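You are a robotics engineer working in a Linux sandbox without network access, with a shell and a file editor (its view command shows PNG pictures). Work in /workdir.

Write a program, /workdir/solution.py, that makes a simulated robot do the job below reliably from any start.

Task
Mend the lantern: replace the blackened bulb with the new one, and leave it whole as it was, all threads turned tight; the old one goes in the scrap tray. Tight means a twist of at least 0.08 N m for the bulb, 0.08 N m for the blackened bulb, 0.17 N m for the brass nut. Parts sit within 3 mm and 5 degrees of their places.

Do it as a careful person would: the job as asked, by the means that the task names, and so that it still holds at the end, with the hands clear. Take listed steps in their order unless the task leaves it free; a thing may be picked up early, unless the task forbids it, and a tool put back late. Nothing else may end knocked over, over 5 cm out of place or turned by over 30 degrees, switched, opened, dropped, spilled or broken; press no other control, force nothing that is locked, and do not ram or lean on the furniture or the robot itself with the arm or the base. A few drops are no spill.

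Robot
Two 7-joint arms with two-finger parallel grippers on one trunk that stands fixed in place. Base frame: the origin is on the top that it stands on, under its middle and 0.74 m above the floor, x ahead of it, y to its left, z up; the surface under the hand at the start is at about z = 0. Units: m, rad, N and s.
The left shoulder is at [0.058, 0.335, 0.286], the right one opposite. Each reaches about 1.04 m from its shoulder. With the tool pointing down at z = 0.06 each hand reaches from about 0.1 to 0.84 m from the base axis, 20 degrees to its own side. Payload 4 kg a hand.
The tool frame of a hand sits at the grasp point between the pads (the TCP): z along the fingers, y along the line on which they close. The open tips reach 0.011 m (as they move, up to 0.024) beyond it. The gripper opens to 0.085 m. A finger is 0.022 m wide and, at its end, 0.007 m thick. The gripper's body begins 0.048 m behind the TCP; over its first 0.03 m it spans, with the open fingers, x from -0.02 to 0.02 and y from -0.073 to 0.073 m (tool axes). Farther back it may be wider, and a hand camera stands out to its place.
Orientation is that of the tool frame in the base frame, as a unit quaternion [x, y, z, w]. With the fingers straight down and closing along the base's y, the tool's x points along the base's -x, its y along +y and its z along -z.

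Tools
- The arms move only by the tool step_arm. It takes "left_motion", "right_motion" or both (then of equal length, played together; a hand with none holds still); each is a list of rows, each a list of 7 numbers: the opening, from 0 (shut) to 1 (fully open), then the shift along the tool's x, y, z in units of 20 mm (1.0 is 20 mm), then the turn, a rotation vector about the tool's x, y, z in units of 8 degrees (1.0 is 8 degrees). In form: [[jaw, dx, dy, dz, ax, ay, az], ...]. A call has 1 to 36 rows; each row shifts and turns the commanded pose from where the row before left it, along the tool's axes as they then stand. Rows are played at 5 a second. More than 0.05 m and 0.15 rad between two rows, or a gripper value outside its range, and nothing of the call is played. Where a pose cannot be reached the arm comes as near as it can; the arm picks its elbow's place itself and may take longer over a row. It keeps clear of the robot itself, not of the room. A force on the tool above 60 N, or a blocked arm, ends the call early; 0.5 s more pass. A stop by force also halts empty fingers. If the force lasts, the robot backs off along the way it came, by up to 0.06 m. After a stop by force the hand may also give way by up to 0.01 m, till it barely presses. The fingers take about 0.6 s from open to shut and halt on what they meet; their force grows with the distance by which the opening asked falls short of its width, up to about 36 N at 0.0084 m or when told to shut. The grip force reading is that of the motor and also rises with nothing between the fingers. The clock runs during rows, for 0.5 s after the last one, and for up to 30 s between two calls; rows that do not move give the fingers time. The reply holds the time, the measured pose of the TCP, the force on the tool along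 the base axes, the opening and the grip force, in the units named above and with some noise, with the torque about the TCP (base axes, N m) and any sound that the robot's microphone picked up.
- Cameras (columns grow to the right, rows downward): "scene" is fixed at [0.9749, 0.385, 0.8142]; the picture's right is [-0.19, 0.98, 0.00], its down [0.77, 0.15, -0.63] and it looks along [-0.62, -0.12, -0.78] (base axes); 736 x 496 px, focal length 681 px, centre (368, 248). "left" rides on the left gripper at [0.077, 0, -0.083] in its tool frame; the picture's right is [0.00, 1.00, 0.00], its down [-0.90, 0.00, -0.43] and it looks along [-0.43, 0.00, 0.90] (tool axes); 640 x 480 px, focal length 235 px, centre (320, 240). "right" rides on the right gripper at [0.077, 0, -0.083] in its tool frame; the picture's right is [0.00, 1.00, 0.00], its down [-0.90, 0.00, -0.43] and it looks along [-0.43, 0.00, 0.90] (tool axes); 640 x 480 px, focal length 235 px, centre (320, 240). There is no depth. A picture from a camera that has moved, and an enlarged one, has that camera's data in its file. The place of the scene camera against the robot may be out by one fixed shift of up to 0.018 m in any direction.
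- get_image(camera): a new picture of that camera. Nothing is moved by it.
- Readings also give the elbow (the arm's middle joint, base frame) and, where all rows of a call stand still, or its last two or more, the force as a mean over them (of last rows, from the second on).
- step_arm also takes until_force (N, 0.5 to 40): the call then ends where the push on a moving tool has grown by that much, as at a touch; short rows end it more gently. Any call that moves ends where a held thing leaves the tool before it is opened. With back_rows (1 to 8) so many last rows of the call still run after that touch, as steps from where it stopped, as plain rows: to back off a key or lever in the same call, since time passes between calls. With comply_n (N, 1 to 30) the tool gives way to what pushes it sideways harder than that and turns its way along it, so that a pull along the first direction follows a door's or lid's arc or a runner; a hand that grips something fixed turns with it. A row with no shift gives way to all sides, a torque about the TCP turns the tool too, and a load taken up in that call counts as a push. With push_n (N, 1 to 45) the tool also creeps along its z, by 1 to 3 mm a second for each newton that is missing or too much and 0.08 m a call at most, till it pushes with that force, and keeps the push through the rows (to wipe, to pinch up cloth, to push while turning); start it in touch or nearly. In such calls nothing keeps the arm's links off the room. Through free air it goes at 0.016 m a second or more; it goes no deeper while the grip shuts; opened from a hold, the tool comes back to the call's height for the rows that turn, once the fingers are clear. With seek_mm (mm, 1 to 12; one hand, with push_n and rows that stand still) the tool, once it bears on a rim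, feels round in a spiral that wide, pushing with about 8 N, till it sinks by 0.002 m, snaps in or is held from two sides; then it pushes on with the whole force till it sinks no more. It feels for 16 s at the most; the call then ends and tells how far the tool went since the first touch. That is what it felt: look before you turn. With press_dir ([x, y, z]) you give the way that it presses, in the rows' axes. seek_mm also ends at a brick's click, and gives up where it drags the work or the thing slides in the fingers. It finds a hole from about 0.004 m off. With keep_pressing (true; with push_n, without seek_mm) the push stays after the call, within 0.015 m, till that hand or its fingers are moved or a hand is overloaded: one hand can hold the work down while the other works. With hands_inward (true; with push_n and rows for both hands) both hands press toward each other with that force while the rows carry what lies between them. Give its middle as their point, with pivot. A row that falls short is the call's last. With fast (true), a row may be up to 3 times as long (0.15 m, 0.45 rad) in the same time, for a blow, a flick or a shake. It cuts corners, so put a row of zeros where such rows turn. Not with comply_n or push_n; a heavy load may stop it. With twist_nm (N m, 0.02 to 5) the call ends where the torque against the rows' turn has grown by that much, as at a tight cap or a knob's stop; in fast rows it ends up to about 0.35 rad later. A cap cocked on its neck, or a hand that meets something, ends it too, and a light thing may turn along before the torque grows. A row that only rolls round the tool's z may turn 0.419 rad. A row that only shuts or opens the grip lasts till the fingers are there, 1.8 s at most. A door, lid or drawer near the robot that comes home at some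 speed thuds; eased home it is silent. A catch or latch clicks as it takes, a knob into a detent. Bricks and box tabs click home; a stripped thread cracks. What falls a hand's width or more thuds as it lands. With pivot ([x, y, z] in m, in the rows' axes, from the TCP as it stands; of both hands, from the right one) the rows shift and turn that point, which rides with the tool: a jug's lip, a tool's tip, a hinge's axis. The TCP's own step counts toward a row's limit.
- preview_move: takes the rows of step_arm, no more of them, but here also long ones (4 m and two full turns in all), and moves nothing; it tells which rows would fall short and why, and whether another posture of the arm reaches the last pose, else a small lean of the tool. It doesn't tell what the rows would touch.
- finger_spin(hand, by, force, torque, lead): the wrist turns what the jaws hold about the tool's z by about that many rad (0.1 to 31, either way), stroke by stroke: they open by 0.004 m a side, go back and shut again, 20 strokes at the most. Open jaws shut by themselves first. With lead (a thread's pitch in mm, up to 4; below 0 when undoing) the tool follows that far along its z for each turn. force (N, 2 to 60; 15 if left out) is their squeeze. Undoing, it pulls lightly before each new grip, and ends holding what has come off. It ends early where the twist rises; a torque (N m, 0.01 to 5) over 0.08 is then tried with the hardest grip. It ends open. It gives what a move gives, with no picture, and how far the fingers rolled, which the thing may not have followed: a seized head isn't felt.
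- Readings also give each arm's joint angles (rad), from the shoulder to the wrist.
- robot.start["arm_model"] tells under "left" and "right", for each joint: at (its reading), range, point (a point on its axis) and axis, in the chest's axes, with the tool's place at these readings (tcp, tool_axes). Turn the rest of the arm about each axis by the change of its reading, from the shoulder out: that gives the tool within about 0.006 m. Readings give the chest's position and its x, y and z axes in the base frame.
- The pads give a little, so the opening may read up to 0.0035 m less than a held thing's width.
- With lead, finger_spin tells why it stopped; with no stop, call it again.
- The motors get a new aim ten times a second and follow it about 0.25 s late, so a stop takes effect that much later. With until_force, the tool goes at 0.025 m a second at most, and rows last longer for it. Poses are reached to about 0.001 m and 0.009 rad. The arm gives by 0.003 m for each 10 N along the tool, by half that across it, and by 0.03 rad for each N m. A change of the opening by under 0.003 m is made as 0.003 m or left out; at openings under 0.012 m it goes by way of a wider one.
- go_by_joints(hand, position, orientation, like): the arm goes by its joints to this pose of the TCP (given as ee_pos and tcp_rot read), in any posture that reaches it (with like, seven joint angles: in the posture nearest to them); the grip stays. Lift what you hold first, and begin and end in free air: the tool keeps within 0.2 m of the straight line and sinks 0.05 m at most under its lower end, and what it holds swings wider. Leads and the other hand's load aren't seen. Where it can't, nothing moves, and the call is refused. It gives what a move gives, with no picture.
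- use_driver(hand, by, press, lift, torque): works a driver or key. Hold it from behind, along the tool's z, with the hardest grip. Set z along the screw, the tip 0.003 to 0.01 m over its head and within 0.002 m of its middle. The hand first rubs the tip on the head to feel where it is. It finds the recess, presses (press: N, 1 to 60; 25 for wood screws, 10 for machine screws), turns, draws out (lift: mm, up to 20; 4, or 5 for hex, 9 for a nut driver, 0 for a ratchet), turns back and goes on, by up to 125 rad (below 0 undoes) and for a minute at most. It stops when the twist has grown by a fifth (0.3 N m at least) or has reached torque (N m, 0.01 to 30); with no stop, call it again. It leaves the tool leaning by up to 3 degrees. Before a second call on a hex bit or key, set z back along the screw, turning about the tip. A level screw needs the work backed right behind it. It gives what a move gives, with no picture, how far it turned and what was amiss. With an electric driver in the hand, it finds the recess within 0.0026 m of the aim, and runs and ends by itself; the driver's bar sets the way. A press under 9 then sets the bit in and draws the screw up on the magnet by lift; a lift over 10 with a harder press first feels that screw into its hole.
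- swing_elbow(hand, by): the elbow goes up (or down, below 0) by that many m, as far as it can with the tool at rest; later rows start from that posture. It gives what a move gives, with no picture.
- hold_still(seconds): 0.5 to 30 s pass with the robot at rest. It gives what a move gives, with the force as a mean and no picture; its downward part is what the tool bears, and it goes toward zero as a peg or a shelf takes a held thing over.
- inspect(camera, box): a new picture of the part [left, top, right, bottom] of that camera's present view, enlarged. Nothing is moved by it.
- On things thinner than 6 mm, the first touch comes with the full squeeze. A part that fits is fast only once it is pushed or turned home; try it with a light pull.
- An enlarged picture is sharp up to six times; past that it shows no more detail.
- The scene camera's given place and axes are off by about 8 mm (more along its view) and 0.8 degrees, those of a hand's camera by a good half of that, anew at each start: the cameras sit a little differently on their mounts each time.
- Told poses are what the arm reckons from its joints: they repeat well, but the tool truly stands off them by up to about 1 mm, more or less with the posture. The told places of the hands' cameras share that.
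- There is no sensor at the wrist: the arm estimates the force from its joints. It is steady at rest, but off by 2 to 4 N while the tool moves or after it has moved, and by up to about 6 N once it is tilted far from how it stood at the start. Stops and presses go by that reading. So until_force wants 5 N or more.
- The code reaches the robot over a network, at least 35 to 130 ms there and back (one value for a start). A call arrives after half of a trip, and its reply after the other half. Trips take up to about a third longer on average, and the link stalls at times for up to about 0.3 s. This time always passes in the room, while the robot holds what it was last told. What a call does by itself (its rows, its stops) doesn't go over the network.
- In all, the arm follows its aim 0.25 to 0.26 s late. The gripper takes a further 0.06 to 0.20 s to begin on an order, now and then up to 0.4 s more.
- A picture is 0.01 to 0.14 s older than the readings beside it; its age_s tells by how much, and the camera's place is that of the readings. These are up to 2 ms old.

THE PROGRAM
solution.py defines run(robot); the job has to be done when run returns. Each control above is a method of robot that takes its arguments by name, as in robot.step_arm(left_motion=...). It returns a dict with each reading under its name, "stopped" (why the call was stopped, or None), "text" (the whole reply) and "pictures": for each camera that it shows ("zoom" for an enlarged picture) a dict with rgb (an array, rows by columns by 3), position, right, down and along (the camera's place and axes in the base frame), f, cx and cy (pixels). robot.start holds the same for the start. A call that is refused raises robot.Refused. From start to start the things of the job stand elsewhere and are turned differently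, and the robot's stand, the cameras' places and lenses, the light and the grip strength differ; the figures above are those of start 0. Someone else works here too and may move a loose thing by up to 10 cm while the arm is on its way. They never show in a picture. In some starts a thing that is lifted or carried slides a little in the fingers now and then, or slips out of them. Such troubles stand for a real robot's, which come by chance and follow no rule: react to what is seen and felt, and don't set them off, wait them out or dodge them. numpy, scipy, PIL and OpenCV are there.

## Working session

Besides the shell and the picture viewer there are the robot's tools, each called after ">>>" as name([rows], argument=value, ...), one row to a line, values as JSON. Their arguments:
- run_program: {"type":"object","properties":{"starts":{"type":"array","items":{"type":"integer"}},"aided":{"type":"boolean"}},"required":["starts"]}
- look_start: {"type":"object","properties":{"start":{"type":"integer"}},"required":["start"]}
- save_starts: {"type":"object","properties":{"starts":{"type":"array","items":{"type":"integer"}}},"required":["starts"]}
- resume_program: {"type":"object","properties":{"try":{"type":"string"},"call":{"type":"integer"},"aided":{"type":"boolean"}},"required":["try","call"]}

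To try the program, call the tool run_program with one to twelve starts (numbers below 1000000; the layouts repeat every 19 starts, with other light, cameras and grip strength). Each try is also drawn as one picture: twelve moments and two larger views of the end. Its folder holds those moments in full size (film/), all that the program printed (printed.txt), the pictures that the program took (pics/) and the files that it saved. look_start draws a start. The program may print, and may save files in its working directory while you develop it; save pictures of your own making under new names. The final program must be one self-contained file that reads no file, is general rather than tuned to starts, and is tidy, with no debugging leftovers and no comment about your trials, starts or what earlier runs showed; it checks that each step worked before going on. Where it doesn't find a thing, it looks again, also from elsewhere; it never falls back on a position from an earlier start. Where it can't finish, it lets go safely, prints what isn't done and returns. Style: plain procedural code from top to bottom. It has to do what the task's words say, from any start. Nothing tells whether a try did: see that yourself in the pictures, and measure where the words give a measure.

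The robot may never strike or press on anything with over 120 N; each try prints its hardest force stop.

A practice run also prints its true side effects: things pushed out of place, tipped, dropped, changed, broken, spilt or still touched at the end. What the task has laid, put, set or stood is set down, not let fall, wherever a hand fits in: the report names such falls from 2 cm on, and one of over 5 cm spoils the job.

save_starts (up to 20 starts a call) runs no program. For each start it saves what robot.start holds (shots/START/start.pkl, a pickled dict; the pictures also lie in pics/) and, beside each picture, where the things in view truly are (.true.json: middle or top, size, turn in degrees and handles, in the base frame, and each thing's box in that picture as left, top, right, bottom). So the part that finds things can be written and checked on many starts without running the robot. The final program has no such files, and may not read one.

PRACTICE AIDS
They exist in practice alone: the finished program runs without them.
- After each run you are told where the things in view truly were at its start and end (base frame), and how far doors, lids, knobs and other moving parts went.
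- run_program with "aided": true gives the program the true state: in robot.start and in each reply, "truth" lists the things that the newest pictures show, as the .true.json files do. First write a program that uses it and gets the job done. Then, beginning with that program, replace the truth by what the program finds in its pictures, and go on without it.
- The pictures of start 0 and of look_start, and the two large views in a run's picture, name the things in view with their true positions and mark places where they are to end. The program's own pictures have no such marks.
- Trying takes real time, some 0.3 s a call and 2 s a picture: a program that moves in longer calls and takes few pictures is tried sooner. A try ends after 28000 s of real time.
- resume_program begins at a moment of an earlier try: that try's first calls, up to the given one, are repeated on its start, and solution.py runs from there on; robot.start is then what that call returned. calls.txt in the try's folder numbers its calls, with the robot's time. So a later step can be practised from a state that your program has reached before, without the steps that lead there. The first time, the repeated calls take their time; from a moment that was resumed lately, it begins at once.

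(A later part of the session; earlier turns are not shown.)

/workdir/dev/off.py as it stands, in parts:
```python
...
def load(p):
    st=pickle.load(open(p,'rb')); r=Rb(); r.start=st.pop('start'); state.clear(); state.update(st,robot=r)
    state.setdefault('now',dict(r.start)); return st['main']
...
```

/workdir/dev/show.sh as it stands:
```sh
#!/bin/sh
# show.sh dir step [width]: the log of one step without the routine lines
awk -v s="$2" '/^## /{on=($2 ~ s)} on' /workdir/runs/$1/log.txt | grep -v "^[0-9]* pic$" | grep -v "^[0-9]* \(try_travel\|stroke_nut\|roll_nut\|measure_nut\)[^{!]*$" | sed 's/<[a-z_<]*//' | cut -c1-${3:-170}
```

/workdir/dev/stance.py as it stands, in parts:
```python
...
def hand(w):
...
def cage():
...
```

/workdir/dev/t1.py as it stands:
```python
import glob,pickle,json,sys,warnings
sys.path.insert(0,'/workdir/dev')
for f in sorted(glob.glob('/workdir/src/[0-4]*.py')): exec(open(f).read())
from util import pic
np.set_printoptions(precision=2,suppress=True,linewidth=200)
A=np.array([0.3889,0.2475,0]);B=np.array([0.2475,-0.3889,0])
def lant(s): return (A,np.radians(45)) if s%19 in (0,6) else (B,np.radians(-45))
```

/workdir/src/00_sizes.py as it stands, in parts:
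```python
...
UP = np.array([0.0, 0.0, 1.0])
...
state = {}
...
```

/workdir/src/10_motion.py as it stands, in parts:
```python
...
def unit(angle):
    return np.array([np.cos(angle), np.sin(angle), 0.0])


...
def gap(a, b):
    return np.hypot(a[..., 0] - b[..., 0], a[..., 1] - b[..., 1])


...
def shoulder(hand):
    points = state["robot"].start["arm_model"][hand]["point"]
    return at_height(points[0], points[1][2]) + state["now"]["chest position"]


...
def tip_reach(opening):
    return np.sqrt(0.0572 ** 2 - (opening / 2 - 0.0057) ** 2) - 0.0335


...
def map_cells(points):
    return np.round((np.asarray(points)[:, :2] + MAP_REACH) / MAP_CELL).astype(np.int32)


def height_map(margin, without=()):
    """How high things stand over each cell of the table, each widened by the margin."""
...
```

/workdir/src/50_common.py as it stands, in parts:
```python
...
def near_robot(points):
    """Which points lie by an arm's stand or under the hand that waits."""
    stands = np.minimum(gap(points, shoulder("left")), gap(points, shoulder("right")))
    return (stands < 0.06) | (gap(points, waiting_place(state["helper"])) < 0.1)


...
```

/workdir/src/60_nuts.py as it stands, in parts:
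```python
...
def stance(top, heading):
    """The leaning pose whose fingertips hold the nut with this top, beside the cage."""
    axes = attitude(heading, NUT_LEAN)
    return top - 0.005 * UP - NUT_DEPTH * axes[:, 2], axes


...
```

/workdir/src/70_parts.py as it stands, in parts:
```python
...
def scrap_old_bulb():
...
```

```bash
cd /workdir && cat dev/devlog.py dev/ed.py dev/off.py dev/stance.py dev/sh2.sh dev/moves.py dev/slides.py; ls runs | tail -40; nproc
```

```text
# ---- development log
import inspect as _inspect, pickle as _pickle, traceback as _tb
np.set_printoptions(precision=4, suppress=True, linewidth=220)
LOG = open("log.txt", "w")
def log(*a): print(*a, file=LOG, flush=True)
def truth(name): return [t for t in state["now"].get("truth", []) if t["name"] == name and "centre" in t]
_command = command
_seen = {}
def _who(): return "<".join([f.function for f in _inspect.stack()[2:8] if f.function not in ("follow", "move", "rise", "run", "job", "<module>", "wrapped", "with_retries")][:3])
def swivel(h):
    p, R = pose(h); w = p - 0.31 * R[:, 2] - shoulder(h); w /= np.linalg.norm(w)
    side = np.cross(UP, w); side /= np.linalg.norm(side); e = reading(h, "elbow") - shoulder(h)
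    return np.degrees(np.arctan2(e @ side, e @ np.cross(w, side)))
def command(control, **arguments):
    reply = _command(control, **arguments)
    state["calls"] = state.get("calls", 0) + 1
    if control in ("inspect", "get_image"):
        s = "%d pic" % state["calls"]; p, R = pose(state.get("last", "left"))
    else:
        hands = [h for h in ("left", "right") if h + "_motion" in arguments or arguments.get("hand") == h] or [state.get("last", "left")]
        h = state["last"] = hands[0]
        p, R = pose(h); y, sw = heading_and_swing(R)
        s = "%d %s %s t%.0f %s y%.0f l%.0f F%s M%.2f w%.1f/%.0f" % (state["calls"], _who()[:50], h[0], reply["clock"], " ".join("%.1f" % x for x in p * 1000), np.degrees(wrap(y)), np.degrees(np.linalg.norm(sw)), np.round(reply[h + "_force"]).astype(int), reply[h + "_moment"][2], reply[h + "_gripper_width"] * 1000, reply[h + "_finger_force"])
        s += " e%.0f" % swivel(h)
        if control != "step_arm" or _who().startswith("try_travel"): s += " q%s" % reading(h, "joint angles").round(1)
        ex = [l for l in reply["text"].split("\n") if not l.startswith(("left_", "right_", "chest", "clock", "left joints", "right joints"))]
        if ex: s += " !" + "|".join(ex).replace("; the commanded pose now lies on the row's line, as far along as the tool got", "").replace("the force on the tool changed by as much as was asked", "force").replace("; the commanded pose is now the measured one", "").replace("stopped in ", "")
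    count = {}
    for t in reply.get("truth", []):
        if "centre" not in t: continue
        k = t["name"].split()[-1] if t["name"] != "blackened bulb" else "old"
        if k == "nut": k += str(count.setdefault(k, 0)); count["nut"] += 1
        v = (t["centre"], t["yaw"], t["tilt"])
        if k in _seen and _seen[k] != v:
            c = np.array(t["centre"]); s += " {%s %s y%d t%d" % (k, (c * 1000).round().astype(int), t["yaw"], t["tilt"])
            if np.linalg.norm(c - p) < 0.1: s += " hand%s" % (R.T @ (c - p) * 1000).round(1)
            s += "}"
        _seen[k] = v
    log(s)
    return reply
def in_reach(hand, poses):
    rows = rows_along(pose(hand), [(*each, state["opening"][hand]) for each in poses], longest=9, widest=9)
    text = state["robot"].preview_move(**{f"{hand}_motion": rows})["text"]; r = "every row is in reach" in text
    state["calls"] = state.get("calls", 0) + 1
    if not r: log("%d no reach" % state["calls"], _who(), poses[-1][0], "y%.0f" % np.degrees(heading_and_swing(poses[-1][1])[0]), "top %.3f" % max(p[0][2] for p in poses), "n%d" % len(rows), reading(hand, "joint angles").round(1), text.replace("\n", "|")[:300])
    return r
def _short(x):
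    if isinstance(x, (list, tuple)): return "(" + ", ".join(_short(e) for e in x) + ")"
    if isinstance(x, (float, np.floating)): return "%.5f" % x
    return str(x).replace("\n", "")
def _wrap(name):
    f = globals()[name]
    def wrapped(*a, **k):
        try: r = f(*a, **k)
        except Trouble as e:
            log("  RAISE", name, repr(e)); raise
        log("  =", name, _short(r)[:200]); return r
    globals()[name] = wrapped
def _step(name):
    f = globals()[name]
    def wrapped(*a, **k):
        log("## %s at call %d t%.0f" % (name, state.get("calls", 0), state["now"]["clock"]))
        keep = {k: v for k, v in state.items() if k not in ("robot", "now")}
        keep["start"] = {k: v for k, v in state["robot"].start.items() if k != "truth"}
        _pickle.dump(keep, open("state_%03d_%s.pkl" % (state.get("calls", 0), name), "wb"))
        try: return f(*a, **k)
        except Trouble as e:
            log("  RAISE", name, repr(e), [x.name for x in _tb.extract_tb(e.__traceback__)][-4:]); raise
    globals()[name] = wrapped
for _n in "solve_mount see_nut measure_nut lifts_off spin_bulb find_globe find_cage cage_in_hand find_bulb pick_new_bulb".split():
    if _n in globals(): _wrap(_n)
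for _n in "prepare take_off_nut put_back_nut take_off_cage take_off_globe scrap_old_bulb fit_new_bulb put_back_globe put_back_cage".split():
    if _n in globals(): _step(_n)
def sub(p,a,b):
    p='/workdir/src/'+p; s=open(p).read(); assert s.count(a)==1,(p,a[:60],s.count(a)); open(p,'w').write(s.replace(a,b))
def fn(p,name,new):
    import re
    p='/workdir/src/'+p; s=open(p).read()
    m=re.search(r'^def %s\(.*?(?=^(def |# -----)|\Z)'%name,s,re.S|re.M); assert m,name
    new=new.strip('\n'); open(p,'w').write(s[:m.start()]+(new+'\n\n\n' if new else '')+s[m.end():])
import sys; sys.path.insert(0,'/workdir/dev')
exec(open('/workdir/dev/t1.py').read())
for f in sorted(glob.glob('/workdir/src/[5-7]*.py')): exec(open(f).read())
class Rb: pass
def setup(s):
    st=pickle.load(open(f'/workdir/shots/{s}/start.pkl','rb')); r=Rb(); r.start=st
    state.update(robot=r,now=dict(st),things={},spots={})
    L,al=lant(s); state['lantern']=L; state['outward']=al
    T={}
    for c in ('scene','left','right'):
        for t in json.load(open(f'/workdir/shots/{s}/pics/000_{c}.true.json'))['things']:
            if 'centre' in t: T[t['name']]=t
    lf=T['leaflet']; c=np.array(lf['centre']); c[2]=0; along=unit(np.radians(lf['yaw'])); back=np.cross(UP,along)
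    if back@(c-L)<0: back=-back
    a=c-0.0965*back-0.22*along; b=a+0.44*along
    state['things']['leaflet']=[([e+d*back for e in (a,b) for d in (k*0.02,0.22)],(k+1)*0.027) for k in range(10)]
    state["things"]["dish"] = [(circle(L, DISH_RADIUS + 0.001), DISH_TOP),(circle(L, 0.088), NUT_TOP)]
    def box(t,h): 
        c=np.array(t['centre']); u=unit(np.radians(t['yaw'])); v=np.cross(UP,u); sx,sy=t['size'][:2]
        return np.array([at_height(c+i*sx/2*u+j*sy/2*v,h) for i,j in ((1,1),(1,-1),(-1,-1),(-1,1))])
    state['tray']=box(T['scrap tray'],0.03)
    state['things']['coloured']=[(state['tray'],0.03)]+([(box(T['bulb block'],0.03),0.03)] if 'bulb block' in T else [])
    return ('left' if s%19 in (0,6) else 'right'),T
def wr(hand,p,a):
    e,w=elbow_and_wrist(hand,p,a); f=(w-e)/np.linalg.norm(w-e); s=unit(heading_of(w-shoulder(hand))+np.pi/2)
    return "d%.2f b%.0f r%.0f"%(np.linalg.norm(w-shoulder(hand)),np.degrees(np.arccos(f@a[:,2])),np.degrees(np.arctan2(s@a[:,2],np.cross(s,f)@a[:,2])))
def hl(a):
    h,sw=heading_and_swing(a); return "y%.0f l%.0f"%(np.degrees(wrap(h)),np.degrees(np.linalg.norm(sw)))
def load(p):
    st=pickle.load(open(p,'rb')); r=Rb(); r.start=st.pop('start'); state.clear(); state.update(st,robot=r)
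    state.setdefault('now',dict(r.start)); return st['main']
def draw(c,poses=(),opening=BULB_CLEAR,n=80):
    H=height_map(0.004); c=map_cells([c])[0]
    im=cv2.applyColorMap((np.sqrt(H[c[1]-n:c[1]+n,c[0]-n:c[0]+n]/0.27)*255).astype('u1'),cv2.COLORMAP_JET)
    for p,a in poses:
        for q in map_cells(p+hand_points(opening)@a.T)[::5]-c+n:
            if (q>=0).all() and (q<2*n).all(): im[q[1],q[0]]=255
    return cv2.resize(im[::-1],(640,640),interpolation=0)
import numpy as np
from scipy.spatial.transform import Rotation as Rot
from scipy.spatial import cKDTree
def box(c,h,R=np.eye(3),d=0.002):
    g=np.stack(np.meshgrid(*[np.linspace(-a,a,max(2,int(2*a/d)+1)) for a in h]),-1).reshape(-1,3)
    g=g[(np.abs(np.abs(g)-h)<1e-9).any(1)]
    return g@R.T+c
def link(a,b,hx,r):
    a,b=np.array([0,*a]),np.array([0,*b]); L=np.linalg.norm(b-a); z=(b-a)/L; R=np.stack([[1,0,0],np.cross(z,[1,0,0]),z],1)
    return box((a+b)/2,np.array([hx,r,L/2+r*0.7]),R)
def hand(w):
    fy=w/2+0.007; fz=-0.078+np.sqrt(0.0572**2-(fy-0.0127)**2); tip=fz+0.0445
    ang=np.arcsin((fy-0.0127)/0.0572); dy,dz=0.0306+0.0317*np.cos(0.58-ang),-0.0845+0.0317*np.sin(0.58-ang)
    parts={'finger':box([0,w/2+.0065,tip-.021],np.array([.011,.0065,.021])),
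      'follower':link((fy,fz),(fy+.018,fz-.007),.0135,.006),
      'coupler':link((fy+.018,fz-.007),(dy,dz),.0135,.007),
      'knuckle':link((fy,fz),(.0127,-.078),.0195,.006)}
    parts={k:np.vstack([v,v*[1,-1,1]]) for k,v in parts.items()}
    parts['body']=box([0,0,-.078],np.array([.02,.04,.028]))
    t=np.linspace(0,6.28,80); parts['cyl']=np.vstack([np.c_[.0375*np.cos(t),.0375*np.sin(t),t*0+z] for z in np.arange(-.103,-.15,-.003)])
    parts['cam']=box([.084,0,-.0985],np.array([.012,.014,.012]),Rot.from_rotvec([0,-0.444,0]).as_matrix())
    parts['block']=box([-.04,0,-.104],np.array([.013,.015,.019]))
    return parts
def cage():
    t=np.linspace(0,6.28,200); P=[]
    for z in (.092,.131): P.append(np.c_[.0395*np.cos(t),.0395*np.sin(t),t*0+z,t*0+.002])
    for a in np.radians([45,135,225,315]):
        r=np.interp(np.linspace(0,4,120),range(5),[.039,.039,.036,.025,.012]); z=np.interp(np.linspace(0,4,120),range(5),[.059,.138,.147,.159,.162])
        P.append(np.c_[r*np.cos(a),r*np.sin(a),z,r*0+.002])
    for z in (.170,.176,.181):
        for r in (.0075,.004): P.append(np.c_[r*np.cos(t),r*np.sin(t),t*0+z,t*0+.003])
    P.append(np.c_[.0105*np.cos(t),.0105*np.sin(t),t*0+.163,t*0+.002])
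    return np.vstack(P)
if __name__=='__main__':
    C=cage(); H=hand(0.032)
    for side in (1,-1):
        print('camera','outward' if side==1 else 'inward')
        for tau in (0,6,10,14,18,22,26,30):
            row=[]
            for d in (0,10,20,25,30,35,40,45,50,55):
                b=np.array([np.cos(np.radians(d)),np.sin(np.radians(d)),0]); t=np.radians(tau)
                z=-(np.sin(t)*b+[0,0,np.cos(t)]); x=side*(np.cos(t)*b-[0,0,np.sin(t)]); R=np.stack([x,np.cross(z,x),z],1)
                p=np.array([.066,0,.071])-z*0.019
                cl={k:(cKDTree(v@R.T+p).query(C[:,:3])[0]-C[:,3]).min() for k,v in H.items()}
                k=min(cl,key=cl.get); row.append('%4.1f%-3s'%(cl[k]*1000,k[:3]))
            print('%2d'%tau,' '.join(row))
#!/bin/sh
# sh2.sh dir step [width]: compact view
/workdir/dev/show.sh $1 "$2" 400 | sed 's/F\[[^]]*\] M[-0-9.]* //; s/ q\[[^]]*\]//; s/ (\(left\|right\) hand)//; s/no reach.*(row/no reach (row/' | cut -c1-${3:-150}
import re,glob,sys,numpy as np
for d in sorted(sum([glob.glob('runs/%s_start*'%r) for r in sys.argv[1:]],[])):
    last={}; w={}
    for l in open(d+'/log.txt'):
        m=re.search(r' w([\d.]+)/(\d+)',l); held=m and int(m.group(2))>8
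        for k,c in re.findall(r'\{(\w+) \[([-\d ]+)\]',l):
            c=np.array(c.split(),float)
            if k in last and not held and not k.startswith('nut') and np.linalg.norm((c-last[k])[:2])>12: print(d[5:],l.split(' t')[0][:60],k,last[k],c)
            if k in last and not held and k.startswith('nut') and 12<np.linalg.norm((c-last[k])[:2])<105 : print(d[5:],l.split(' t')[0][:60],k,last[k],c)
            last[k]=c
import re,glob,sys,numpy as np
for d in sorted(sum([glob.glob('runs/%s_start*'%r) for r in sys.argv[1:]],[])):
    try: L=open(d+'/log.txt').read().split('\n')
    except: continue
    last={}; t0=0
    for l in L:
        m=re.match(r'(\d+) (\S+) [lr] t(\d+) (\S+) (\S+) (\S+) y(\S+) l(\S+) .* w([\d.]+)/(\d+)',l)
        if not m: continue
        if 'set_opening<grip' in l: last={}; t0=int(m.group(3)); z0=float(m.group(6))
        held=int(m.group(10))>8 or 'left the tool' in l
        if 'let_go' in l or 'spin' in l or 'tighten' in l or 'stroke' in l: last={}; continue
        for k,c,t,h in re.findall(r'\{(\w+) \[([^]]*)\] y-?\d+ t(\d+) hand\[([^]]*)\]',l):
            h=np.array(h.split(),float)
            if k in last and (held or last[k][1]) and np.linalg.norm(h-last[k][0])>2.5 and 'feel_down' not in l and 'land' not in l or (k in last and 'left the tool' in l):
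                print(d[5:],m.group(1),m.group(2)[:34],k,(h-last[k][0]).round(1),'t+%d'%(int(m.group(3))-t0),'dz%.0f'%(float(m.group(6))-z0),'w%s/%s'%(m.group(9),m.group(10)),'tilt',t,'OUT' if 'left the tool' in l else '')
            last[k]=(h,held)
022_start49
022_start50
022_start51
022_start52
022_start54
022_start55
023_start55
024_start55
025_start55
026_start42
026_start43
026_start45
026_start46
026_start48
026_start53
026_start56
026_start57
026_start58
026_start63
026_start68
026_start70
027_start45
027_start56
028_start38
028_start44
028_start45
028_start56
028_start58
029_start45
029_start59
029_start60
029_start61
029_start62
029_start64
029_start65
029_start66
029_start67
029_start69
029_start70
029_start76
2
```

```bash
cd /workdir && cat /tmp/t10.py; ls runs/029_start59 runs/029_start59/pics | head -80
```

```text
exec(open("dev/off.py").read())
np.set_printoptions(precision=4)
load(sorted(glob.glob('runs/029_start60/state_*put_back_nut.pkl'))[-1])
v=mounted(pic('runs/029_start60/pics/536_zoom'),state['mount']['left'])
L=state['lantern']
for ang in (60,80,170,190):
    r=np.arange(0.06,0.125,0.001); pts=at_height(L,0.056)+r[:,None]*unit(np.radians(ang))
    b=brightness(colours_at(v,pts[None],2.0))[0]; print(ang,[(round(x*1000),round(float(y))) for x,y in zip(r,b)][14:40])
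import stance as S
from scipy.spatial import cKDTree
C=S.cage(); H=S.hand(0.032)
for r in (0.066,0.07,0.074):
  for d in (21,0):
    for ang in (38,):
        top=r*unit(np.radians(ang))+0.0695*UP; p,a=stance(top,np.radians(ang-d))
        cl={k:round(1000*(cKDTree(v@a.T+p).query(C[:,:3])[0]-C[:,3]).min(),1) for k,v in H.items()}
        f=H['finger']@a.T+p; i=f[:,2].argmin(); low=f[f[:,2]<f[i,2]+0.0005]
        print(r,d,cl,'lowest',f[i,2].round(4),'r',np.hypot(low[:,0],low[:,1]).max().round(4))
runs/029_start59:
calls.txt
film
film.png
log.txt
pics
printed.txt
solution.py
state_000_prepare.pkl
state_035_take_off_nut.pkl
state_126_take_off_nut.pkl
state_189_take_off_cage.pkl
state_205_take_off_globe.pkl
state_221_scrap_old_bulb.pkl
state_247_fit_new_bulb.pkl
state_286_put_back_globe.pkl

runs/029_start59/pics:
000_left.json
000_left.png
000_right.json
000_right.png
000_scene.json
000_scene.png
005_scene.json
005_scene.png
011_right.json
011_right.png
012_zoom.json
012_zoom.png
015_zoom.json
015_zoom.png
018_zoom.json
018_zoom.png
022_zoom.json
022_zoom.png
026_zoom.json
026_zoom.png
029_zoom.json
029_zoom.png
032_right.json
032_right.png
036_right.json
036_right.png
039_right.json
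039_right.png
045_zoom.json
045_zoom.png
048_zoom.json
048_zoom.png
052_zoom.json
052_zoom.png
055_zoom.json
055_zoom.png
058_zoom.json
058_zoom.png
062_zoom.json
062_zoom.png
068_zoom.json
068_zoom.png
071_zoom.json
071_zoom.png
076_zoom.json
076_zoom.png
097_zoom.json
097_zoom.png
111_zoom.json
111_zoom.png
120_zoom.json
120_zoom.png
142_zoom.json
142_zoom.png
152_zoom.json
152_zoom.png
161_zoom.json
161_zoom.png
164_zoom.json
164_zoom.png
170_zoom.json
170_zoom.png
```

```bash
cd /workdir && cat > /tmp/t10.py <<'E'
exec(open("dev/off.py").read())
np.set_printoptions(precision=4)
import stance as S
from scipy.spatial import cKDTree
C=S.cage(); H=S.hand(0.032)
for r in (0.062,0.066,0.07,0.074):
  for d in (21,0):
    for ang in (38,):
        top=r*unit(np.radians(ang))+0.0695*UP; p,a=stance(top,np.radians(ang-d))
        cl={k:round(1000*(cKDTree(v@a.T+p).query(C[:,:3])[0]-C[:,3]).min(),1) for k,v in H.items()}
        f=H['finger']@a.T+p; i=f[:,2].argmin(); low=f[f[:,2]<f[i,2]+0.0005]
        print(r,d,cl,'lowest',f[i,2].round(4),'r',np.hypot(low[:,0],low[:,1]).max().round(4))
print(tip_reach(0.032),tip_reach(0.0247),tip_reach(0.018))
E
python3 /tmp/t10.py; dev/sh2.sh 029_start60 "put_back_nut" 200 | head -80
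```

```text
0.062 21 {'finger': np.float64(11.9), 'follower': np.float64(14.4), 'coupler': np.float64(21.4), 'knuckle': np.float64(12.9), 'body': np.float64(15.8), 'cyl': np.float64(43.9), 'cam': np.float64(1.9), 'block': np.float64(74.5)} lowest 0.058 r 0.0848
0.062 0 {'finger': np.float64(14.2), 'follower': np.float64(21.5), 'coupler': np.float64(32.6), 'knuckle': np.float64(16.9), 'body': np.float64(19.7), 'cyl': np.float64(44.4), 'cam': np.float64(1.8), 'block': np.float64(76.9)} lowest 0.058 r 0.0773
0.066 21 {'finger': np.float64(15.5), 'follower': np.float64(17.7), 'coupler': np.float64(24.5), 'knuckle': np.float64(15.4), 'body': np.float64(19.3), 'cyl': np.float64(46.7), 'cam': np.float64(2.3), 'block': np.float64(78.1)} lowest 0.058 r 0.0886
0.066 0 {'finger': np.float64(17.3), 'follower': np.float64(25.1), 'coupler': np.float64(35.8), 'knuckle': np.float64(20.0), 'body': np.float64(23.6), 'cyl': np.float64(47.3), 'cam': np.float64(1.8), 'block': np.float64(80.7)} lowest 0.058 r 0.081
0.07 21 {'finger': np.float64(19.1), 'follower': np.float64(21.2), 'coupler': np.float64(27.7), 'knuckle': np.float64(18.5), 'body': np.float64(23.0), 'cyl': np.float64(49.6), 'cam': np.float64(3.7), 'block': np.float64(81.7)} lowest 0.058 r 0.0925
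0.07 0 {'finger': np.float64(20.7), 'follower': np.float64(28.7), 'coupler': np.float64(39.1), 'knuckle': np.float64(23.3), 'body': np.float64(27.5), 'cyl': np.float64(50.3), 'cam': np.float64(2.2), 'block': np.float64(84.6)} lowest 0.058 r 0.0848
0.074 21 {'finger': np.float64(22.3), 'follower': np.float64(24.8), 'coupler': np.float64(31.0), 'knuckle': np.float64(21.7), 'body': np.float64(26.6), 'cyl': np.float64(52.6), 'cam': np.float64(6.1), 'block': np.float64(85.4)} lowest 0.058 r 0.0963
0.074 0 {'finger': np.float64(24.2), 'follower': np.float64(32.4), 'coupler': np.float64(42.1), 'knuckle': np.float64(26.8), 'body': np.float64(31.5), 'cyl': np.float64(53.3), 'cam': np.float64(4.8), 'block': np.float64(88.5)} lowest 0.058 r 0.0885
0.02276499800053316 0.02331212458621839 0.02360472835063661
## put_back_nut at call 362 t891
363 set_opening r t892 246.3 -390.1 243.2 y-134 l0 w31.6/0 e-4
  = see_nut ([ 0.2557 -0.4615  0.0724], [ 0.2558 -0.4616  0.0722], 0.01235)
  = see_nut ([ 0.2557 -0.4615  0.0722], [ 0.2557 -0.4614  0.0724], 0.01230)
373 close_in r t900 259.3 -465.9 106.4 y-62 l15 w31.6/0 e2
374 close_in r t902 256.4 -465.5 84.9 y-62 l15 w31.6/0 e1
375 set_opening r t903 257.3 -465.8 84.8 y-62 l15 w24.9/26 e1 {nut1 [ 255 -462   64] y68 t0 hand[-1.2 -0.2 21.2]}
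376 carry_nut r t904 256.9 -466.1 108.7 y-62 l15 w24.9/26 e-1 {nut1 [ 255 -462   88] y68 t0 hand[-1.1  0.4 21.2]}
377 carry_nut r t905 295.4 -440.2 108.8 y-86 l15 w24.9/25 e-0 {nut1 [ 295 -435   88] y43 t0 hand[-0.4 -0.2 21.4]}
378 pic {nut1 [ 296 -435   88] y43 t0 hand[-0.4  0.8 21.4]}
  = see_nut ([ 0.2954 -0.4352  0.096 ], [ 0.2954 -0.4355  0.0954], 0.01239)
379 lower_into r t906 293.4 -439.9 108.0 y-87 l15 w24.9/25 e0 {nut1 [ 293 -435   87] y43 t0 hand[-0.7 -0.1 21.6]}
380 land r t907 293.4 -440.1 108.0 y-87 l15 w24.9/26 e-0
381 land r t908 294.6 -440.7 107.7 y-86 l15 w24.9/25 e0 {nut1 [ 295 -436   87] y44 t0 hand[-0.9  0.6 21.2]}
382 land r t909 294.6 -440.6 107.8 y-87 l15 w24.9/25 e0 {nut1 [ 294 -436   87] y43 t0 hand[-0.9 -0.3 21.3]}
383 land r t910 294.4 -439.7 108.3 y-86 l15 w24.9/25 e-0 {nut1 [ 294 -435   87] y44 t0 hand[-0.9 -0.1 21.8]}
384 feel_down r t912 294.5 -440.3 94.2 y-86 l15 w24.9/25 e-0 !row 9: force {nut1 [ 294 -436   73] y44 t0 hand[-1.3 -0.2 21.6]}
385 set_opening r t913 294.5 -440.3 94.1 y-86 l15 w31.9/0 e-0
387 stroke_nut r t925 296.3 -439.0 94.3 y-61 l15 w31.9/0 e-3 {nut1 [ 294 -436   73] y-49 t0 hand[-1.9 -0.6 21.5]}
389 stroke_nut r t936 296.6 -440.0 94.4 y-62 l15 w31.9/0 e-2 {nut1 [ 294 -436   72] y-143 t0 hand[-1.2 -0.4 22.9]}
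391 stroke_nut r t948 297.1 -439.8 94.8 y-62 l15 w31.6/0 e-2 {nut1 [ 294 -436   72] y125 t0 hand[-1.2 -0.9 23.3]}
  = see_nut ([ 0.294  -0.4351  0.0803], [ 0.294  -0.4347  0.0812], 0.01223)
  = measure_nut 0.00528
395 stroke_nut r t960 296.5 -439.7 93.8 y-61 l15 w31.9/0 e-2 {nut1 [ 294 -436   72] y40 t0 hand[-1.4 -0.5 22.2]}
397 stroke_nut r t970 296.1 -439.3 93.6 y-61 l15 w31.6/0 e-3 {nut1 [ 294 -436   72] y-35 t0 hand[-1.7 -0.4 21.9]}
399 stroke_nut r t981 297.3 -439.8 93.3 y-62 l15 w31.9/0 e-3 {nut1 [ 294 -436   72] y-121 t0 hand[-0.9 -1.1 21.8]}
  = see_nut ([ 0.2942 -0.4352  0.0796], [ 0.2941 -0.435   0.0803], 0.01226)
  = measure_nut 0.00465
404 roll_nut r t991 299.0 -448.6 93.4 y-70 l15 w28.1/0 e-2 {nut1 [ 294 -436   71] y45 t0 hand[ 7.3 -0.4 25.1]}
406 roll_nut r t999 298.9 -448.5 92.6 y-70 l15 w28.1/0 e-1 {nut1 [ 294 -436   70] y176 t0 hand[ 7.2 -0.3 25.3]}
408 roll_nut r t1006 299.0 -448.8 92.7 y-70 l15 w28.1/0 e-1 {nut1 [ 294 -436   70] y-9 t0 hand[ 7.4 -0.3 25.5]}
410 roll_nut r t1014 299.1 -448.2 93.0 y-69 l15 w28.1/0 e-2 {nut1 [ 294 -436   69] y148 t0 hand[ 6.5 -0.4 26.6]}
412 roll_nut r t1022 299.1 -448.4 93.4 y-70 l15 w28.1/0 e-2 {nut1 [ 294 -436   69] y-55 t0 hand[ 6.6 -0.5 27. ]}
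414 roll_nut r t1029 299.0 -448.3 92.8 y-70 l15 w28.1/0 e-2 {nut1 [ 294 -436   68] y94 t0 hand[ 6.4 -0.5 27.4]}
416 roll_nut r t1036 298.9 -448.6 92.8 y-70 l15 w28.1/0 e-1 {nut1 [ 294 -436   68] y-73 t0 hand[ 6.7 -0.3 27.4]}
  = see_nut ([ 0.2941 -0.4352  0.0758], [ 0.294  -0.4336  0.0796], 0.01194)
  = measure_nut 0.00084
422 roll_nut r t1047 299.4 -449.1 89.1 y-70 l15 w28.1/0 e-2 {nut1 [ 294 -436   67] y53 t0 hand[ 7.9 -0.5 25. ]}
424 roll_nut r t1051 299.0 -447.5 89.1 y-70 l15 w28.1/0 e-1 {nut1 [ 294 -436   67] y51 t0 hand[ 6.4 -0.7 24.6]}
  = see_nut ([ 0.2941 -0.4351  0.0751], [ 0.2941 -0.4348  0.0758], 0.01225)
  = measure_nut 0.00015
428 tighten_nut r t1055 297.3 -438.9 88.4 y-54 l15 w31.9/0 e-3
429 tighten_nut r t1057 296.1 -440.1 88.7 y-68 l15 w23.5/37 e-2 !row 6: the torque grew by the amount asked {nut1 [ 294 -436   67] y40 t0 hand[-1.2 -0.4 22.1]}
430 tighten_nut r t1058 294.5 -440.1 88.4 y-85 l15 w24.9/40 e-1 {nut1 [ 294 -436   67] y32 t0 hand[-1.6 -0.2 21.7]}
431 set_opening r t1059 294.5 -440.1 88.4 y-86 l15 w32.5/0 e-1
432 tighten_nut r t1061 297.3 -439.8 89.2 y-54 l15 w32.5/0 e-3
433 tighten_nut r t1064 295.7 -440.7 89.1 y-75 l15 w24.1/35 e-2 !row 8: the torque grew by the amount asked
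434 tighten_nut r t1065 294.5 -440.3 88.9 y-86 l15 w24.9/37 e-1
435 set_opening r t1066 294.8 -440.8 88.9 y-86 l15 w32.5/0 e-1
436 tighten_nut r t1067 297.1 -439.5 88.4 y-54 l15 w32.5/0 e-3
437 tighten_nut r t1071 295.2 -440.1 88.6 y-78 l15 w24.1/38 e-1 !row 9: the torque grew by the amount asked {nut1 [ 294 -436   67] y31 t0 hand[-1.5 -0.3 22. ]}
438 tighten_nut r t1072 294.4 -439.7 88.2 y-86 l15 w24.4/42 e-1
439 set_opening r t1073 294.3 -439.8 88.1 y-86 l15 w32.5/0 e-1
440 tighten_nut r t1074 297.0 -439.1 88.9 y-55 l15 w32.5/0 e-3
441 tighten_nut r t1076 297.0 -439.2 88.9 y-55 l15 w24.9/39 e-3 !row 3: the torque grew by the amount asked
442 tighten_nut r t1077 294.6 -440.1 88.6 y-86 l15 w24.4/38 e-2 {nut1 [ 294 -436   67] y30 t0 hand[-1.7 -0.2 21.9]}
443 set_opening r t1078 294.5 -440.3 89.6 y-86 l15 w32.5/0 e-2
444 tighten_nut r t1080 297.2 -438.9 88.2 y-54 l15 w32.5/0 e-4
445 tighten_nut r t1081 296.7 -439.4 88.4 y-55 l15 w24.9/39 e-4 !row 3: the torque grew by the amount asked
446 tighten_nut r t1082 294.5 -440.3 87.8 y-86 l15 w24.4/37 e-2
447 set_opening r t1083 294.4 -440.3 87.8 y-87 l15 w32.5/0 e-2
448 tighten_nut r t1085 296.9 -439.2 88.8 y-54 l15 w32.5/0 e-4
449 tighten_nut r t1086 296.6 -439.4 88.8 y-55 l15 w24.9/39 e-4 !row 3: the torque grew by the amount asked
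450 tighten_nut r t1088 294.5 -439.9 88.6 y-86 l15 w24.4/37 e-2
451 set_opening r t1089 294.4 -440.4 89.4 y-86 l15 w32.5/0 e-2 {nut1 [ 294 -436   67] y29 t0 hand[-1.6 -0.1 22.8]}
  = see_nut ([ 0.2941 -0.4353  0.0753], [ 0.2941 -0.4354  0.0751], 0.01234)
  = measure_nut 0.00030
454 do_up_nut r t1090 293.8 -439.5 129.0 y-86 l15 w32.5/0 e-2
## put_back_nut at call 454 t1090
458 set_opening l t1099 283.7 100.6 380.3 y134 l0 w32.5/0 e1
  = see_nut ([ 0.237  -0.3149  0.0726], [ 0.237  -0.3149  0.0726], 0.01228)
  = see_nut ([ 0.2368 -0.3148  0.0721], [ 0.2369 -0.3149  0.0726], 0.01223)
468 close_in l t1108 234.7 -310.4 105.0 y119 l15 w32.5/0 e-5
469 close_in l t1109 234.3 -310.5 85.5 y119 l15 w32.5/0 e-5
470 set_opening l t1110 234.3 -310.5 85.8 y118 l15 w24.4/24 e-5 {nut0 [ 238 -315   64] y17 t1 hand[-0.1 -1.  22.5]}
471 carry_nut l t1112 234.5 -310.2 108.9 y118 l15 w24.4/0 e-5 {nut0 [ 228 -332   70] y-33 t102 hand[ 5.6 16.2 41.7]}
472 carry_nut l t1112 230.9 -313.0 108.4 y116 l15 w17.7/0 e-4 !row 1: the held thing left the tool {nut0 [ 217 -346   67] y-67 t180 hand[12.1 27.2 45.9]}
  RAISE put_back_nut Slipped('the left hand lost what it held') ['start_nut', 'carry_nut', 'move', 'follow']
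473 _run_code l t1114 231.3 -313.1 108.6 y116 l15 w17.7/0 e-4
## put_back_nut at call 473 t1114
```

```bash
cd /workdir && python3 dev/slides.py 022 026 028 029 | cut -c1-170; echo; python3 dev/moves.py 022 026 028 029 | cut -c1-170
```

```text
022_start39 332 try_travel<travel_to_any<put_back_ cage [17.9 -8.2 23.7] t+3 dz35 w12.4/0 tilt 16 
022_start41 324 lower_into<put_back_cage cage [-0.1  0.2  2.6] t+12 dz79 w21.6/31 tilt 0 
022_start49 357 try_travel<travel_to_any<put_back_ cage [-0.6 -0.8  4.8] t+7 dz186 w21.3/34 tilt 0 
022_start50 265 try_travel<travel_to_any<stand_new bulb [4.9 1.  9.4] t+7 dz155 w31.6/22 tilt 11 
022_start50 330 try_travel<travel_to_any<put_back_ globe [-0.7 -0.6  4. ] t+8 dz183 w56.8/21 tilt 0 
022_start55 236 try_travel<travel_to_any<lay_in_tr old [ 1.9 -0.2  3.4] t+20 dz-44 w32.1/19 tilt 45 
022_start55 323 try_travel<travel_to_any<put_back_ cage [-0.5 -0.1  6.8] t+7 dz187 w21.3/37 tilt 1 
026_start48 263 try_travel<travel_to_any<stand_new bulb [1.7 0.4 3.4] t+10 dz155 w32.3/36 tilt 2 
026_start56 354 lower_into<put_back_cage cage [ 0.1 -0.3  4.1] t+14 dz78 w21.7/43 tilt 0 
026_start57 208 try_travel<travel_to_any<lay_in_tr old [1.3 0.4 2.6] t+16 dz-45 w32.0/25 tilt 45 
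026_start63 180 try_travel<travel_to_any<set_aside globe [ 0.1 -0.4  4.5] t+8 dz-20 w56.9/18 tilt 0 
026_start70 237 try_travel<travel_to_any<look_from old [ 0.  -0.2  4.1] t+12 dz54 w32.1/21 tilt 1 
026_start70 600 try_travel<travel_to_any<put_back_ cage [-0.1  0.  11.3] t+6 dz183 w20.7/28 tilt 0 
026_start70 746 try_travel<travel_to_any<put_back_ cage [ 0.1 -0.1  2.5] t+7 dz183 w21.6/31 tilt 0 
026_start70 816 try_travel<travel_to_any<set_aside cage [ 0.2 -0.7  5.8] t+99 dz34 w20.7/30 tilt 2 
029_start60 471 carry_nut<start_nut<put_back_nut nut0 [ 5.7 17.2 19.2] t+2 dz23 w24.4/0 tilt 102 
029_start60 472 carry_nut<start_nut<put_back_nut nut0 [ 6.5 11.   4.2] t+2 dz23 w17.7/0 tilt 180 OUT
029_start62 121 carry_nut<park_nut<take_off_nut nut0 [-0.4 19.4 22.2] t+3 dz14 w17.7/0 tilt 46 OUT
029_start64 238 try_travel<travel_to_any<lay_in_tr old [-0.1 -0.2  4.4] t+22 dz-34 w31.9/37 tilt 47 
029_start64 334 try_travel<travel_to_any<put_back_ cage [-1.  -0.4  5.2] t+7 dz184 w21.1/31 tilt 0 
029_start65 323 lower_into<put_back_globe globe [0.1 0.3 5.2] t+14 dz74 w57.0/22 tilt 0 
029_start66 211 set_aside<take_off_globe globe [ 0.2  0.5 15.9] t+2 dz18 w57.6/25 tilt 0 
029_start67 266 try_travel<travel_to_any<stand_new bulb [1.7 0.2 3.6] t+9 dz154 w32.4/30 tilt 2 
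029_start69 248 straighten<mind_posture<travel_to_ old [-1.   0.5  3. ] t+15 dz215 w32.0/27 tilt 0 
029_start70 240 straighten<mind_posture<travel_to_ old [-0.4  0.2  3.8] t+15 dz214 w32.1/21 tilt 0 
029_start70 365 try_travel<travel_to_any<put_back_ cage [-0.8  0.   5.1] t+7 dz184 w21.6/29 tilt 0 
029_start76 203 try_travel<travel_to_any<look_from old [-0.6  0.8  3.9] t+9 dz55 w32.0/21 tilt 0 

022_start38 207 set_opening<let_go<lay_in_tray l old [569. 540.  36.] [563. 520.  21.]
022_start39 247 set_opening<let_go<lay_in_tray r old [ 428. -521.   36.] [ 449. -515.   21.]
022_start39 332 cage [ 560. -713.   85.] [ 580. -718.   76.]
022_start39 333 cage [ 580. -718.   76.] [ 564. -724.   64.]
022_start40 245 set_opening<let_go<lay_in_tray r old [ 503. -606.   36.] [ 481. -610.   21.]
022_start41 235 set_opening<let_go<lay_in_tray r old [ 514. -539.   37.] [ 529. -527.   21.]
022_start44 207 set_opening<let_go<lay_in_tray l old [509. 469.  37.] [513. 455.  21.]
022_start47 246 set_opening<let_go<lay_in_tray r old [ 527. -554.   36.] [ 504. -548.   21.]
022_start49 243 set_opening<let_go<lay_in_tray r old [ 469. -509.   37.] [ 451. -517.   21.]
022_start49 329 cage [ 614. -675.  100.] [ 549. -603.   64.]
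022_start49 440 cage [ 602. -688.   97.] [ 387. -503.   70.]
022_start49 440 old [ 451. -517.   21.] [ 478. -557.   20.]
022_start50 243 set_opening<let_go<lay_in_tray r old [ 455. -507.   37.] [ 475. -508.   21.]
022_start51 235 set_opening<let_go<lay_in_tray r old [ 456. -530.   37.] [ 469. -525.   21.]
022_start52 243 set_opening<let_go<lay_in_tray r old [ 534. -503.   36.] [ 546. -497.   21.]
022_start54 243 set_opening<let_go<lay_in_tray r old [ 547. -529.   37.] [ 530. -541.   21.]
022_start54 423 pic {nut0 [ 239 -315   64] y-142 nut1 [ 257. -463.   64.] [ 294. -436.   67.]
022_start55 239 set_opening<let_go<lay_in_tray r old [ 549. -451.   37.] [ 528. -467.   21.]
026_start43 238 set_opening<let_go<lay_in_tray r old [ 519. -564.   36.] [ 540. -557.   21.]
026_start45 236 set_opening<let_go<lay_in_tray r old [ 532. -550.   37.] [ 516. -564.   21.]
026_start46 251 set_opening<let_go<lay_in_tray r old [ 531. -456.   37.] [ 513. -467.   21.]
026_start56 264 set_opening<let_go<lay_in_tray r old [ 458. -517.   37.] [ 444. -528.   21.]
026_start57 211 set_opening<let_go<lay_in_tray l old [569. 539.  37.] [568. 515.  21.]
026_start58 243 set_opening<let_go<lay_in_tray r old [ 428. -522.   36.] [ 442. -517.   21.]
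026_start58 414 pic {nut0 [ 239 -316   64] y80 nut1 [ 257. -462.   64.] [ 294. -436.   67.]
026_start68 234 set_opening<let_go<lay_in_tray r old [ 469. -511.   36.] [ 453. -523.   21.]
026_start70 227 close_in<grip_bulb_in_socket<spin_bulb r nut1 [ 256. -462.   64.] [ 233. -432.   64.]
026_start70 243 set_opening<let_go<lay_in_tray r old [ 455. -531.   36.] [ 468. -527.   21.]
026_start70 628 cage [ 495. -769.  100.] [ 462. -758.   64.]
029_start45 230 set_opening<let_go<lay_in_tray r old [ 532. -550.   37.] [ 519. -562.   21.]
029_start59 243 set_opening<let_go<lay_in_tray r old [ 501. -600.   36.] [ 485. -617.   21.]
029_start59 293 globe [124. -20.  47.] [197.  37.  47.]
029_start60 260 set_opening<let_go<lay_in_tray r old [ 514. -539.   36.] [ 537. -536.   21.]
029_start60 471 carry_nut<start_nut<put_back_nut l nut0 [ 238. -315.   64.] [ 228. -332.   70.]
029_start60 472 carry_nut<start_nut<put_back_nut l nut0 [ 228. -332.   70.] [ 217. -346.   67.]
029_start61 256 set_opening<let_go<lay_in_tray r old [ 472. -511.   36.] [ 454. -522.   21.]
029_start62 121 carry_nut<park_nut<take_off_nut l nut0 [ 200. -342.   87.] [ 225. -331.   66.]
029_start64 241 set_opening<let_go<lay_in_tray r old [ 534. -548.   37.] [ 517. -563.   21.]
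029_start65 236 set_opening<let_go<lay_in_tray r old [ 511. -467.   36.] [ 528. -457.   21.]
029_start66 243 set_opening<let_go<lay_in_tray r old [ 527. -551.   36.] [ 515. -553.   20.]
029_start67 244 set_opening<let_go<lay_in_tray r old [ 503. -574.   37.] [ 522. -560.   21.]
029_start69 256 set_opening<let_go<lay_in_tray r old [ 453. -507.   36.] [ 466. -510.   21.]
029_start69 306 globe [126. -37.  47.] [139. -99.  48.]
029_start69 309 globe [ 140. -106.   47.] [ 146. -133.   47.]
029_start70 248 set_opening<let_go<lay_in_tray r old [ 454. -530.   36.] [ 467. -525.   21.]
029_start76 209 set_opening<let_go<lay_in_tray l old [570. 543.  36.] [570. 522.  21.]
```

```bash
cd /workdir && cat > /tmp/t11.py <<'E'
exec(open("dev/off.py").read())
np.set_printoptions(precision=3,suppress=True)
import re
seen={}
for d in sorted(glob.glob('runs/02[2689]_start*')):
    s=int(d.split('start')[1]); f=sorted(glob.glob(d+'/state_*scrap_old_bulb.pkl'))
    if not f: continue
    h=load(f[0]); sp=state['spots']
    seen[s%19]=(s,d)
    print(s%19,s,h,{k:(v[:2].round(3).tolist(),round(float(gap(v,shoulder(h))),2)) for k,v in sp.items()})
E
python3 /tmp/t11.py | sort -n
```

```text
0 38 left {'bulb': ([0.482, 0.401], 0.43), 'cage': ([0.711, 0.396], 0.65), 'globe': ([0.136, 0.039], 0.3)}
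0 57 left {'bulb': ([0.484, 0.392], 0.43), 'cage': ([0.716, 0.402], 0.66), 'globe': ([0.141, 0.039], 0.3)}
0 76 left {'bulb': ([0.483, 0.392], 0.43), 'cage': ([0.721, 0.408], 0.67), 'globe': ([0.141, 0.04], 0.3)}
1 39 right {'bulb': ([0.359, -0.713], 0.49), 'cage': ([0.559, -0.714], 0.63), 'globe': ([0.128, -0.038], 0.3)}
1 58 right {'bulb': ([0.362, -0.712], 0.49), 'cage': ([0.564, -0.707], 0.63), 'globe': ([0.131, -0.036], 0.3)}
2 40 right {'bulb': ([0.352, -0.568], 0.38), 'cage': ([0.628, -0.46], 0.58), 'globe': ([0.415, -0.762], 0.56)}
2 59 right {'bulb': ([0.353, -0.563], 0.37), 'cage': ([0.62, -0.445], 0.57), 'globe': ([0.124, -0.02], 0.32)}
3 41 right {'bulb': ([0.307, -0.686], 0.43), 'cage': ([0.498, -0.771], 0.62), 'globe': ([0.116, -0.032], 0.3)}
3 60 right {'bulb': ([0.307, -0.693], 0.44), 'cage': ([0.499, -0.769], 0.62), 'globe': ([0.119, -0.017], 0.32)}
4 42 right {'bulb': ([0.427, -0.672], 0.5), 'cage': ([0.627, -0.67], 0.66), 'globe': ([0.14, -0.041], 0.3)}
4 61 right {'bulb': ([0.427, -0.672], 0.5), 'cage': ([0.626, -0.671], 0.66), 'globe': ([0.131, -0.038], 0.3)}
5 43 right {'bulb': ([0.4, -0.487], 0.37), 'cage': ([0.378, -0.694], 0.48), 'globe': ([0.544, -0.365], 0.48)}
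6 44 left {'bulb': ([0.62, 0.205], 0.57), 'cage': ([0.646, 0.651], 0.67), 'globe': ([0.138, 0.039], 0.3)}
6 63 left {'bulb': ([0.624, 0.205], 0.58), 'cage': ([0.64, 0.657], 0.67), 'globe': ([0.144, 0.04], 0.3)}
7 45 right {'bulb': ([0.238, -0.595], 0.32), 'cage': ([0.489, -0.781], 0.62), 'globe': ([0.132, -0.039], 0.3)}
7 45 right {'bulb': ([0.242, -0.597], 0.32), 'cage': ([0.493, -0.78], 0.62), 'globe': ([0.129, -0.038], 0.3)}
7 64 right {'bulb': ([0.233, -0.592], 0.31), 'cage': ([0.483, -0.78], 0.62), 'globe': ([0.134, -0.035], 0.3)}
8 46 right {'bulb': ([0.269, -0.585], 0.33), 'cage': ([0.524, -0.692], 0.59), 'globe': ([0.116, -0.032], 0.3)}
8 65 right {'bulb': ([0.271, -0.578], 0.33), 'cage': ([0.528, -0.695], 0.59), 'globe': ([0.115, -0.032], 0.3)}
9 47 right {'bulb': ([0.21, -0.571], 0.28), 'cage': ([0.516, -0.788], 0.65), 'globe': ([0.128, -0.037], 0.3)}
9 66 right {'bulb': ([0.218, -0.565], 0.28), 'cage': ([0.512, -0.784], 0.64), 'globe': ([0.64, -0.417], 0.59)}
10 48 right {'bulb': ([0.224, -0.595], 0.31), 'cage': ([0.504, -0.803], 0.65), 'globe': ([0.134, -0.038], 0.3)}
10 67 right {'bulb': ([0.223, -0.595], 0.31), 'cage': ([0.498, -0.803], 0.64), 'globe': ([0.132, -0.038], 0.3)}
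11 49 right {'bulb': ([0.421, -0.735], 0.54), 'cage': ([0.615, -0.674], 0.65), 'globe': ([0.127, -0.038], 0.3)}
11 68 right {'bulb': ([0.42, -0.737], 0.54), 'cage': ([0.611, -0.679], 0.65), 'globe': ([0.139, -0.036], 0.3)}
12 50 right {'bulb': ([0.256, -0.601], 0.33), 'cage': ([0.496, -0.737], 0.6), 'globe': ([0.125, -0.036], 0.3)}
12 69 right {'bulb': ([0.255, -0.601], 0.33), 'cage': ([0.497, -0.74], 0.6), 'globe': ([0.125, -0.036], 0.3)}
13 51 right {'bulb': ([0.294, -0.579], 0.34), 'cage': ([0.497, -0.766], 0.62), 'globe': ([0.13, -0.037], 0.3)}
13 70 right {'bulb': ([0.296, -0.575], 0.34), 'cage': ([0.495, -0.77], 0.62), 'globe': ([0.14, -0.041], 0.3)}
13 70 right {'bulb': ([0.298, -0.575], 0.34), 'cage': ([0.488, -0.773], 0.62), 'globe': ([0.127, -0.037], 0.3)}
14 52 right {'bulb': ([0.392, -0.516], 0.38), 'cage': ([0.47, -0.713], 0.56), 'globe': ([0.652, -0.644], 0.67)}
15 53 right {'bulb': ([0.201, -0.579], 0.29), 'cage': ([0.582, -0.642], 0.61), 'globe': ([0.135, -0.037], 0.3)}
16 54 right {'bulb': ([0.255, -0.654], 0.38), 'cage': ([0.467, -0.751], 0.59), 'globe': ([0.675, -0.454], 0.63)}
17 55 right {'bulb': ([0.257, -0.569], 0.31), 'cage': ([0.46, -0.755], 0.58), 'globe': ([0.624, -0.634], 0.64)}
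18 56 right {'bulb': ([0.354, -0.719], 0.49), 'cage': ([0.556, -0.72], 0.63), 'globe': ([0.132, -0.038], 0.3)}
```

```bash
cd /workdir && cat > /tmp/t12.py <<'E'
exec(open("dev/off.py").read())
ims=[]
for d in ['029_start76','029_start59','029_start60','029_start64','029_start69','029_start70']:
    f=sorted(glob.glob('runs/'+d+'/state_*scrap_old_bulb.pkl'))
    h=load(f[0]); grid,bare=state['table']
    columns, rows = map_cells(grid.reshape(-1, 3)).T
    H=height_map(0.0)[rows,columns].reshape(bare.shape)
    im=np.zeros(bare.shape+(3,),'u1'); im[bare]=200; im[H>0]=(0,100,255); im[H>0.06]=(0,0,200); im[near_robot(grid)]=(255,0,0)
    a=gap(grid,shoulder(h))
    for r in (0.3,0.36,0.6,0.67): im[np.abs(a-r)<0.002]=(0,160,0)
    im=cv2.resize(np.ascontiguousarray(im.transpose(1,0,2)[::-1,::-1]),(520,520),interpolation=0)
    cv2.putText(im,d,(5,20),0,0.6,(255,255,0),1); ims.append(im)
cv2.imwrite('/tmp/maps.png',np.vstack([np.hstack(ims[:3]),np.hstack(ims[3:])]))
E
python3 /tmp/t12.py
```

```text
(no output)
```

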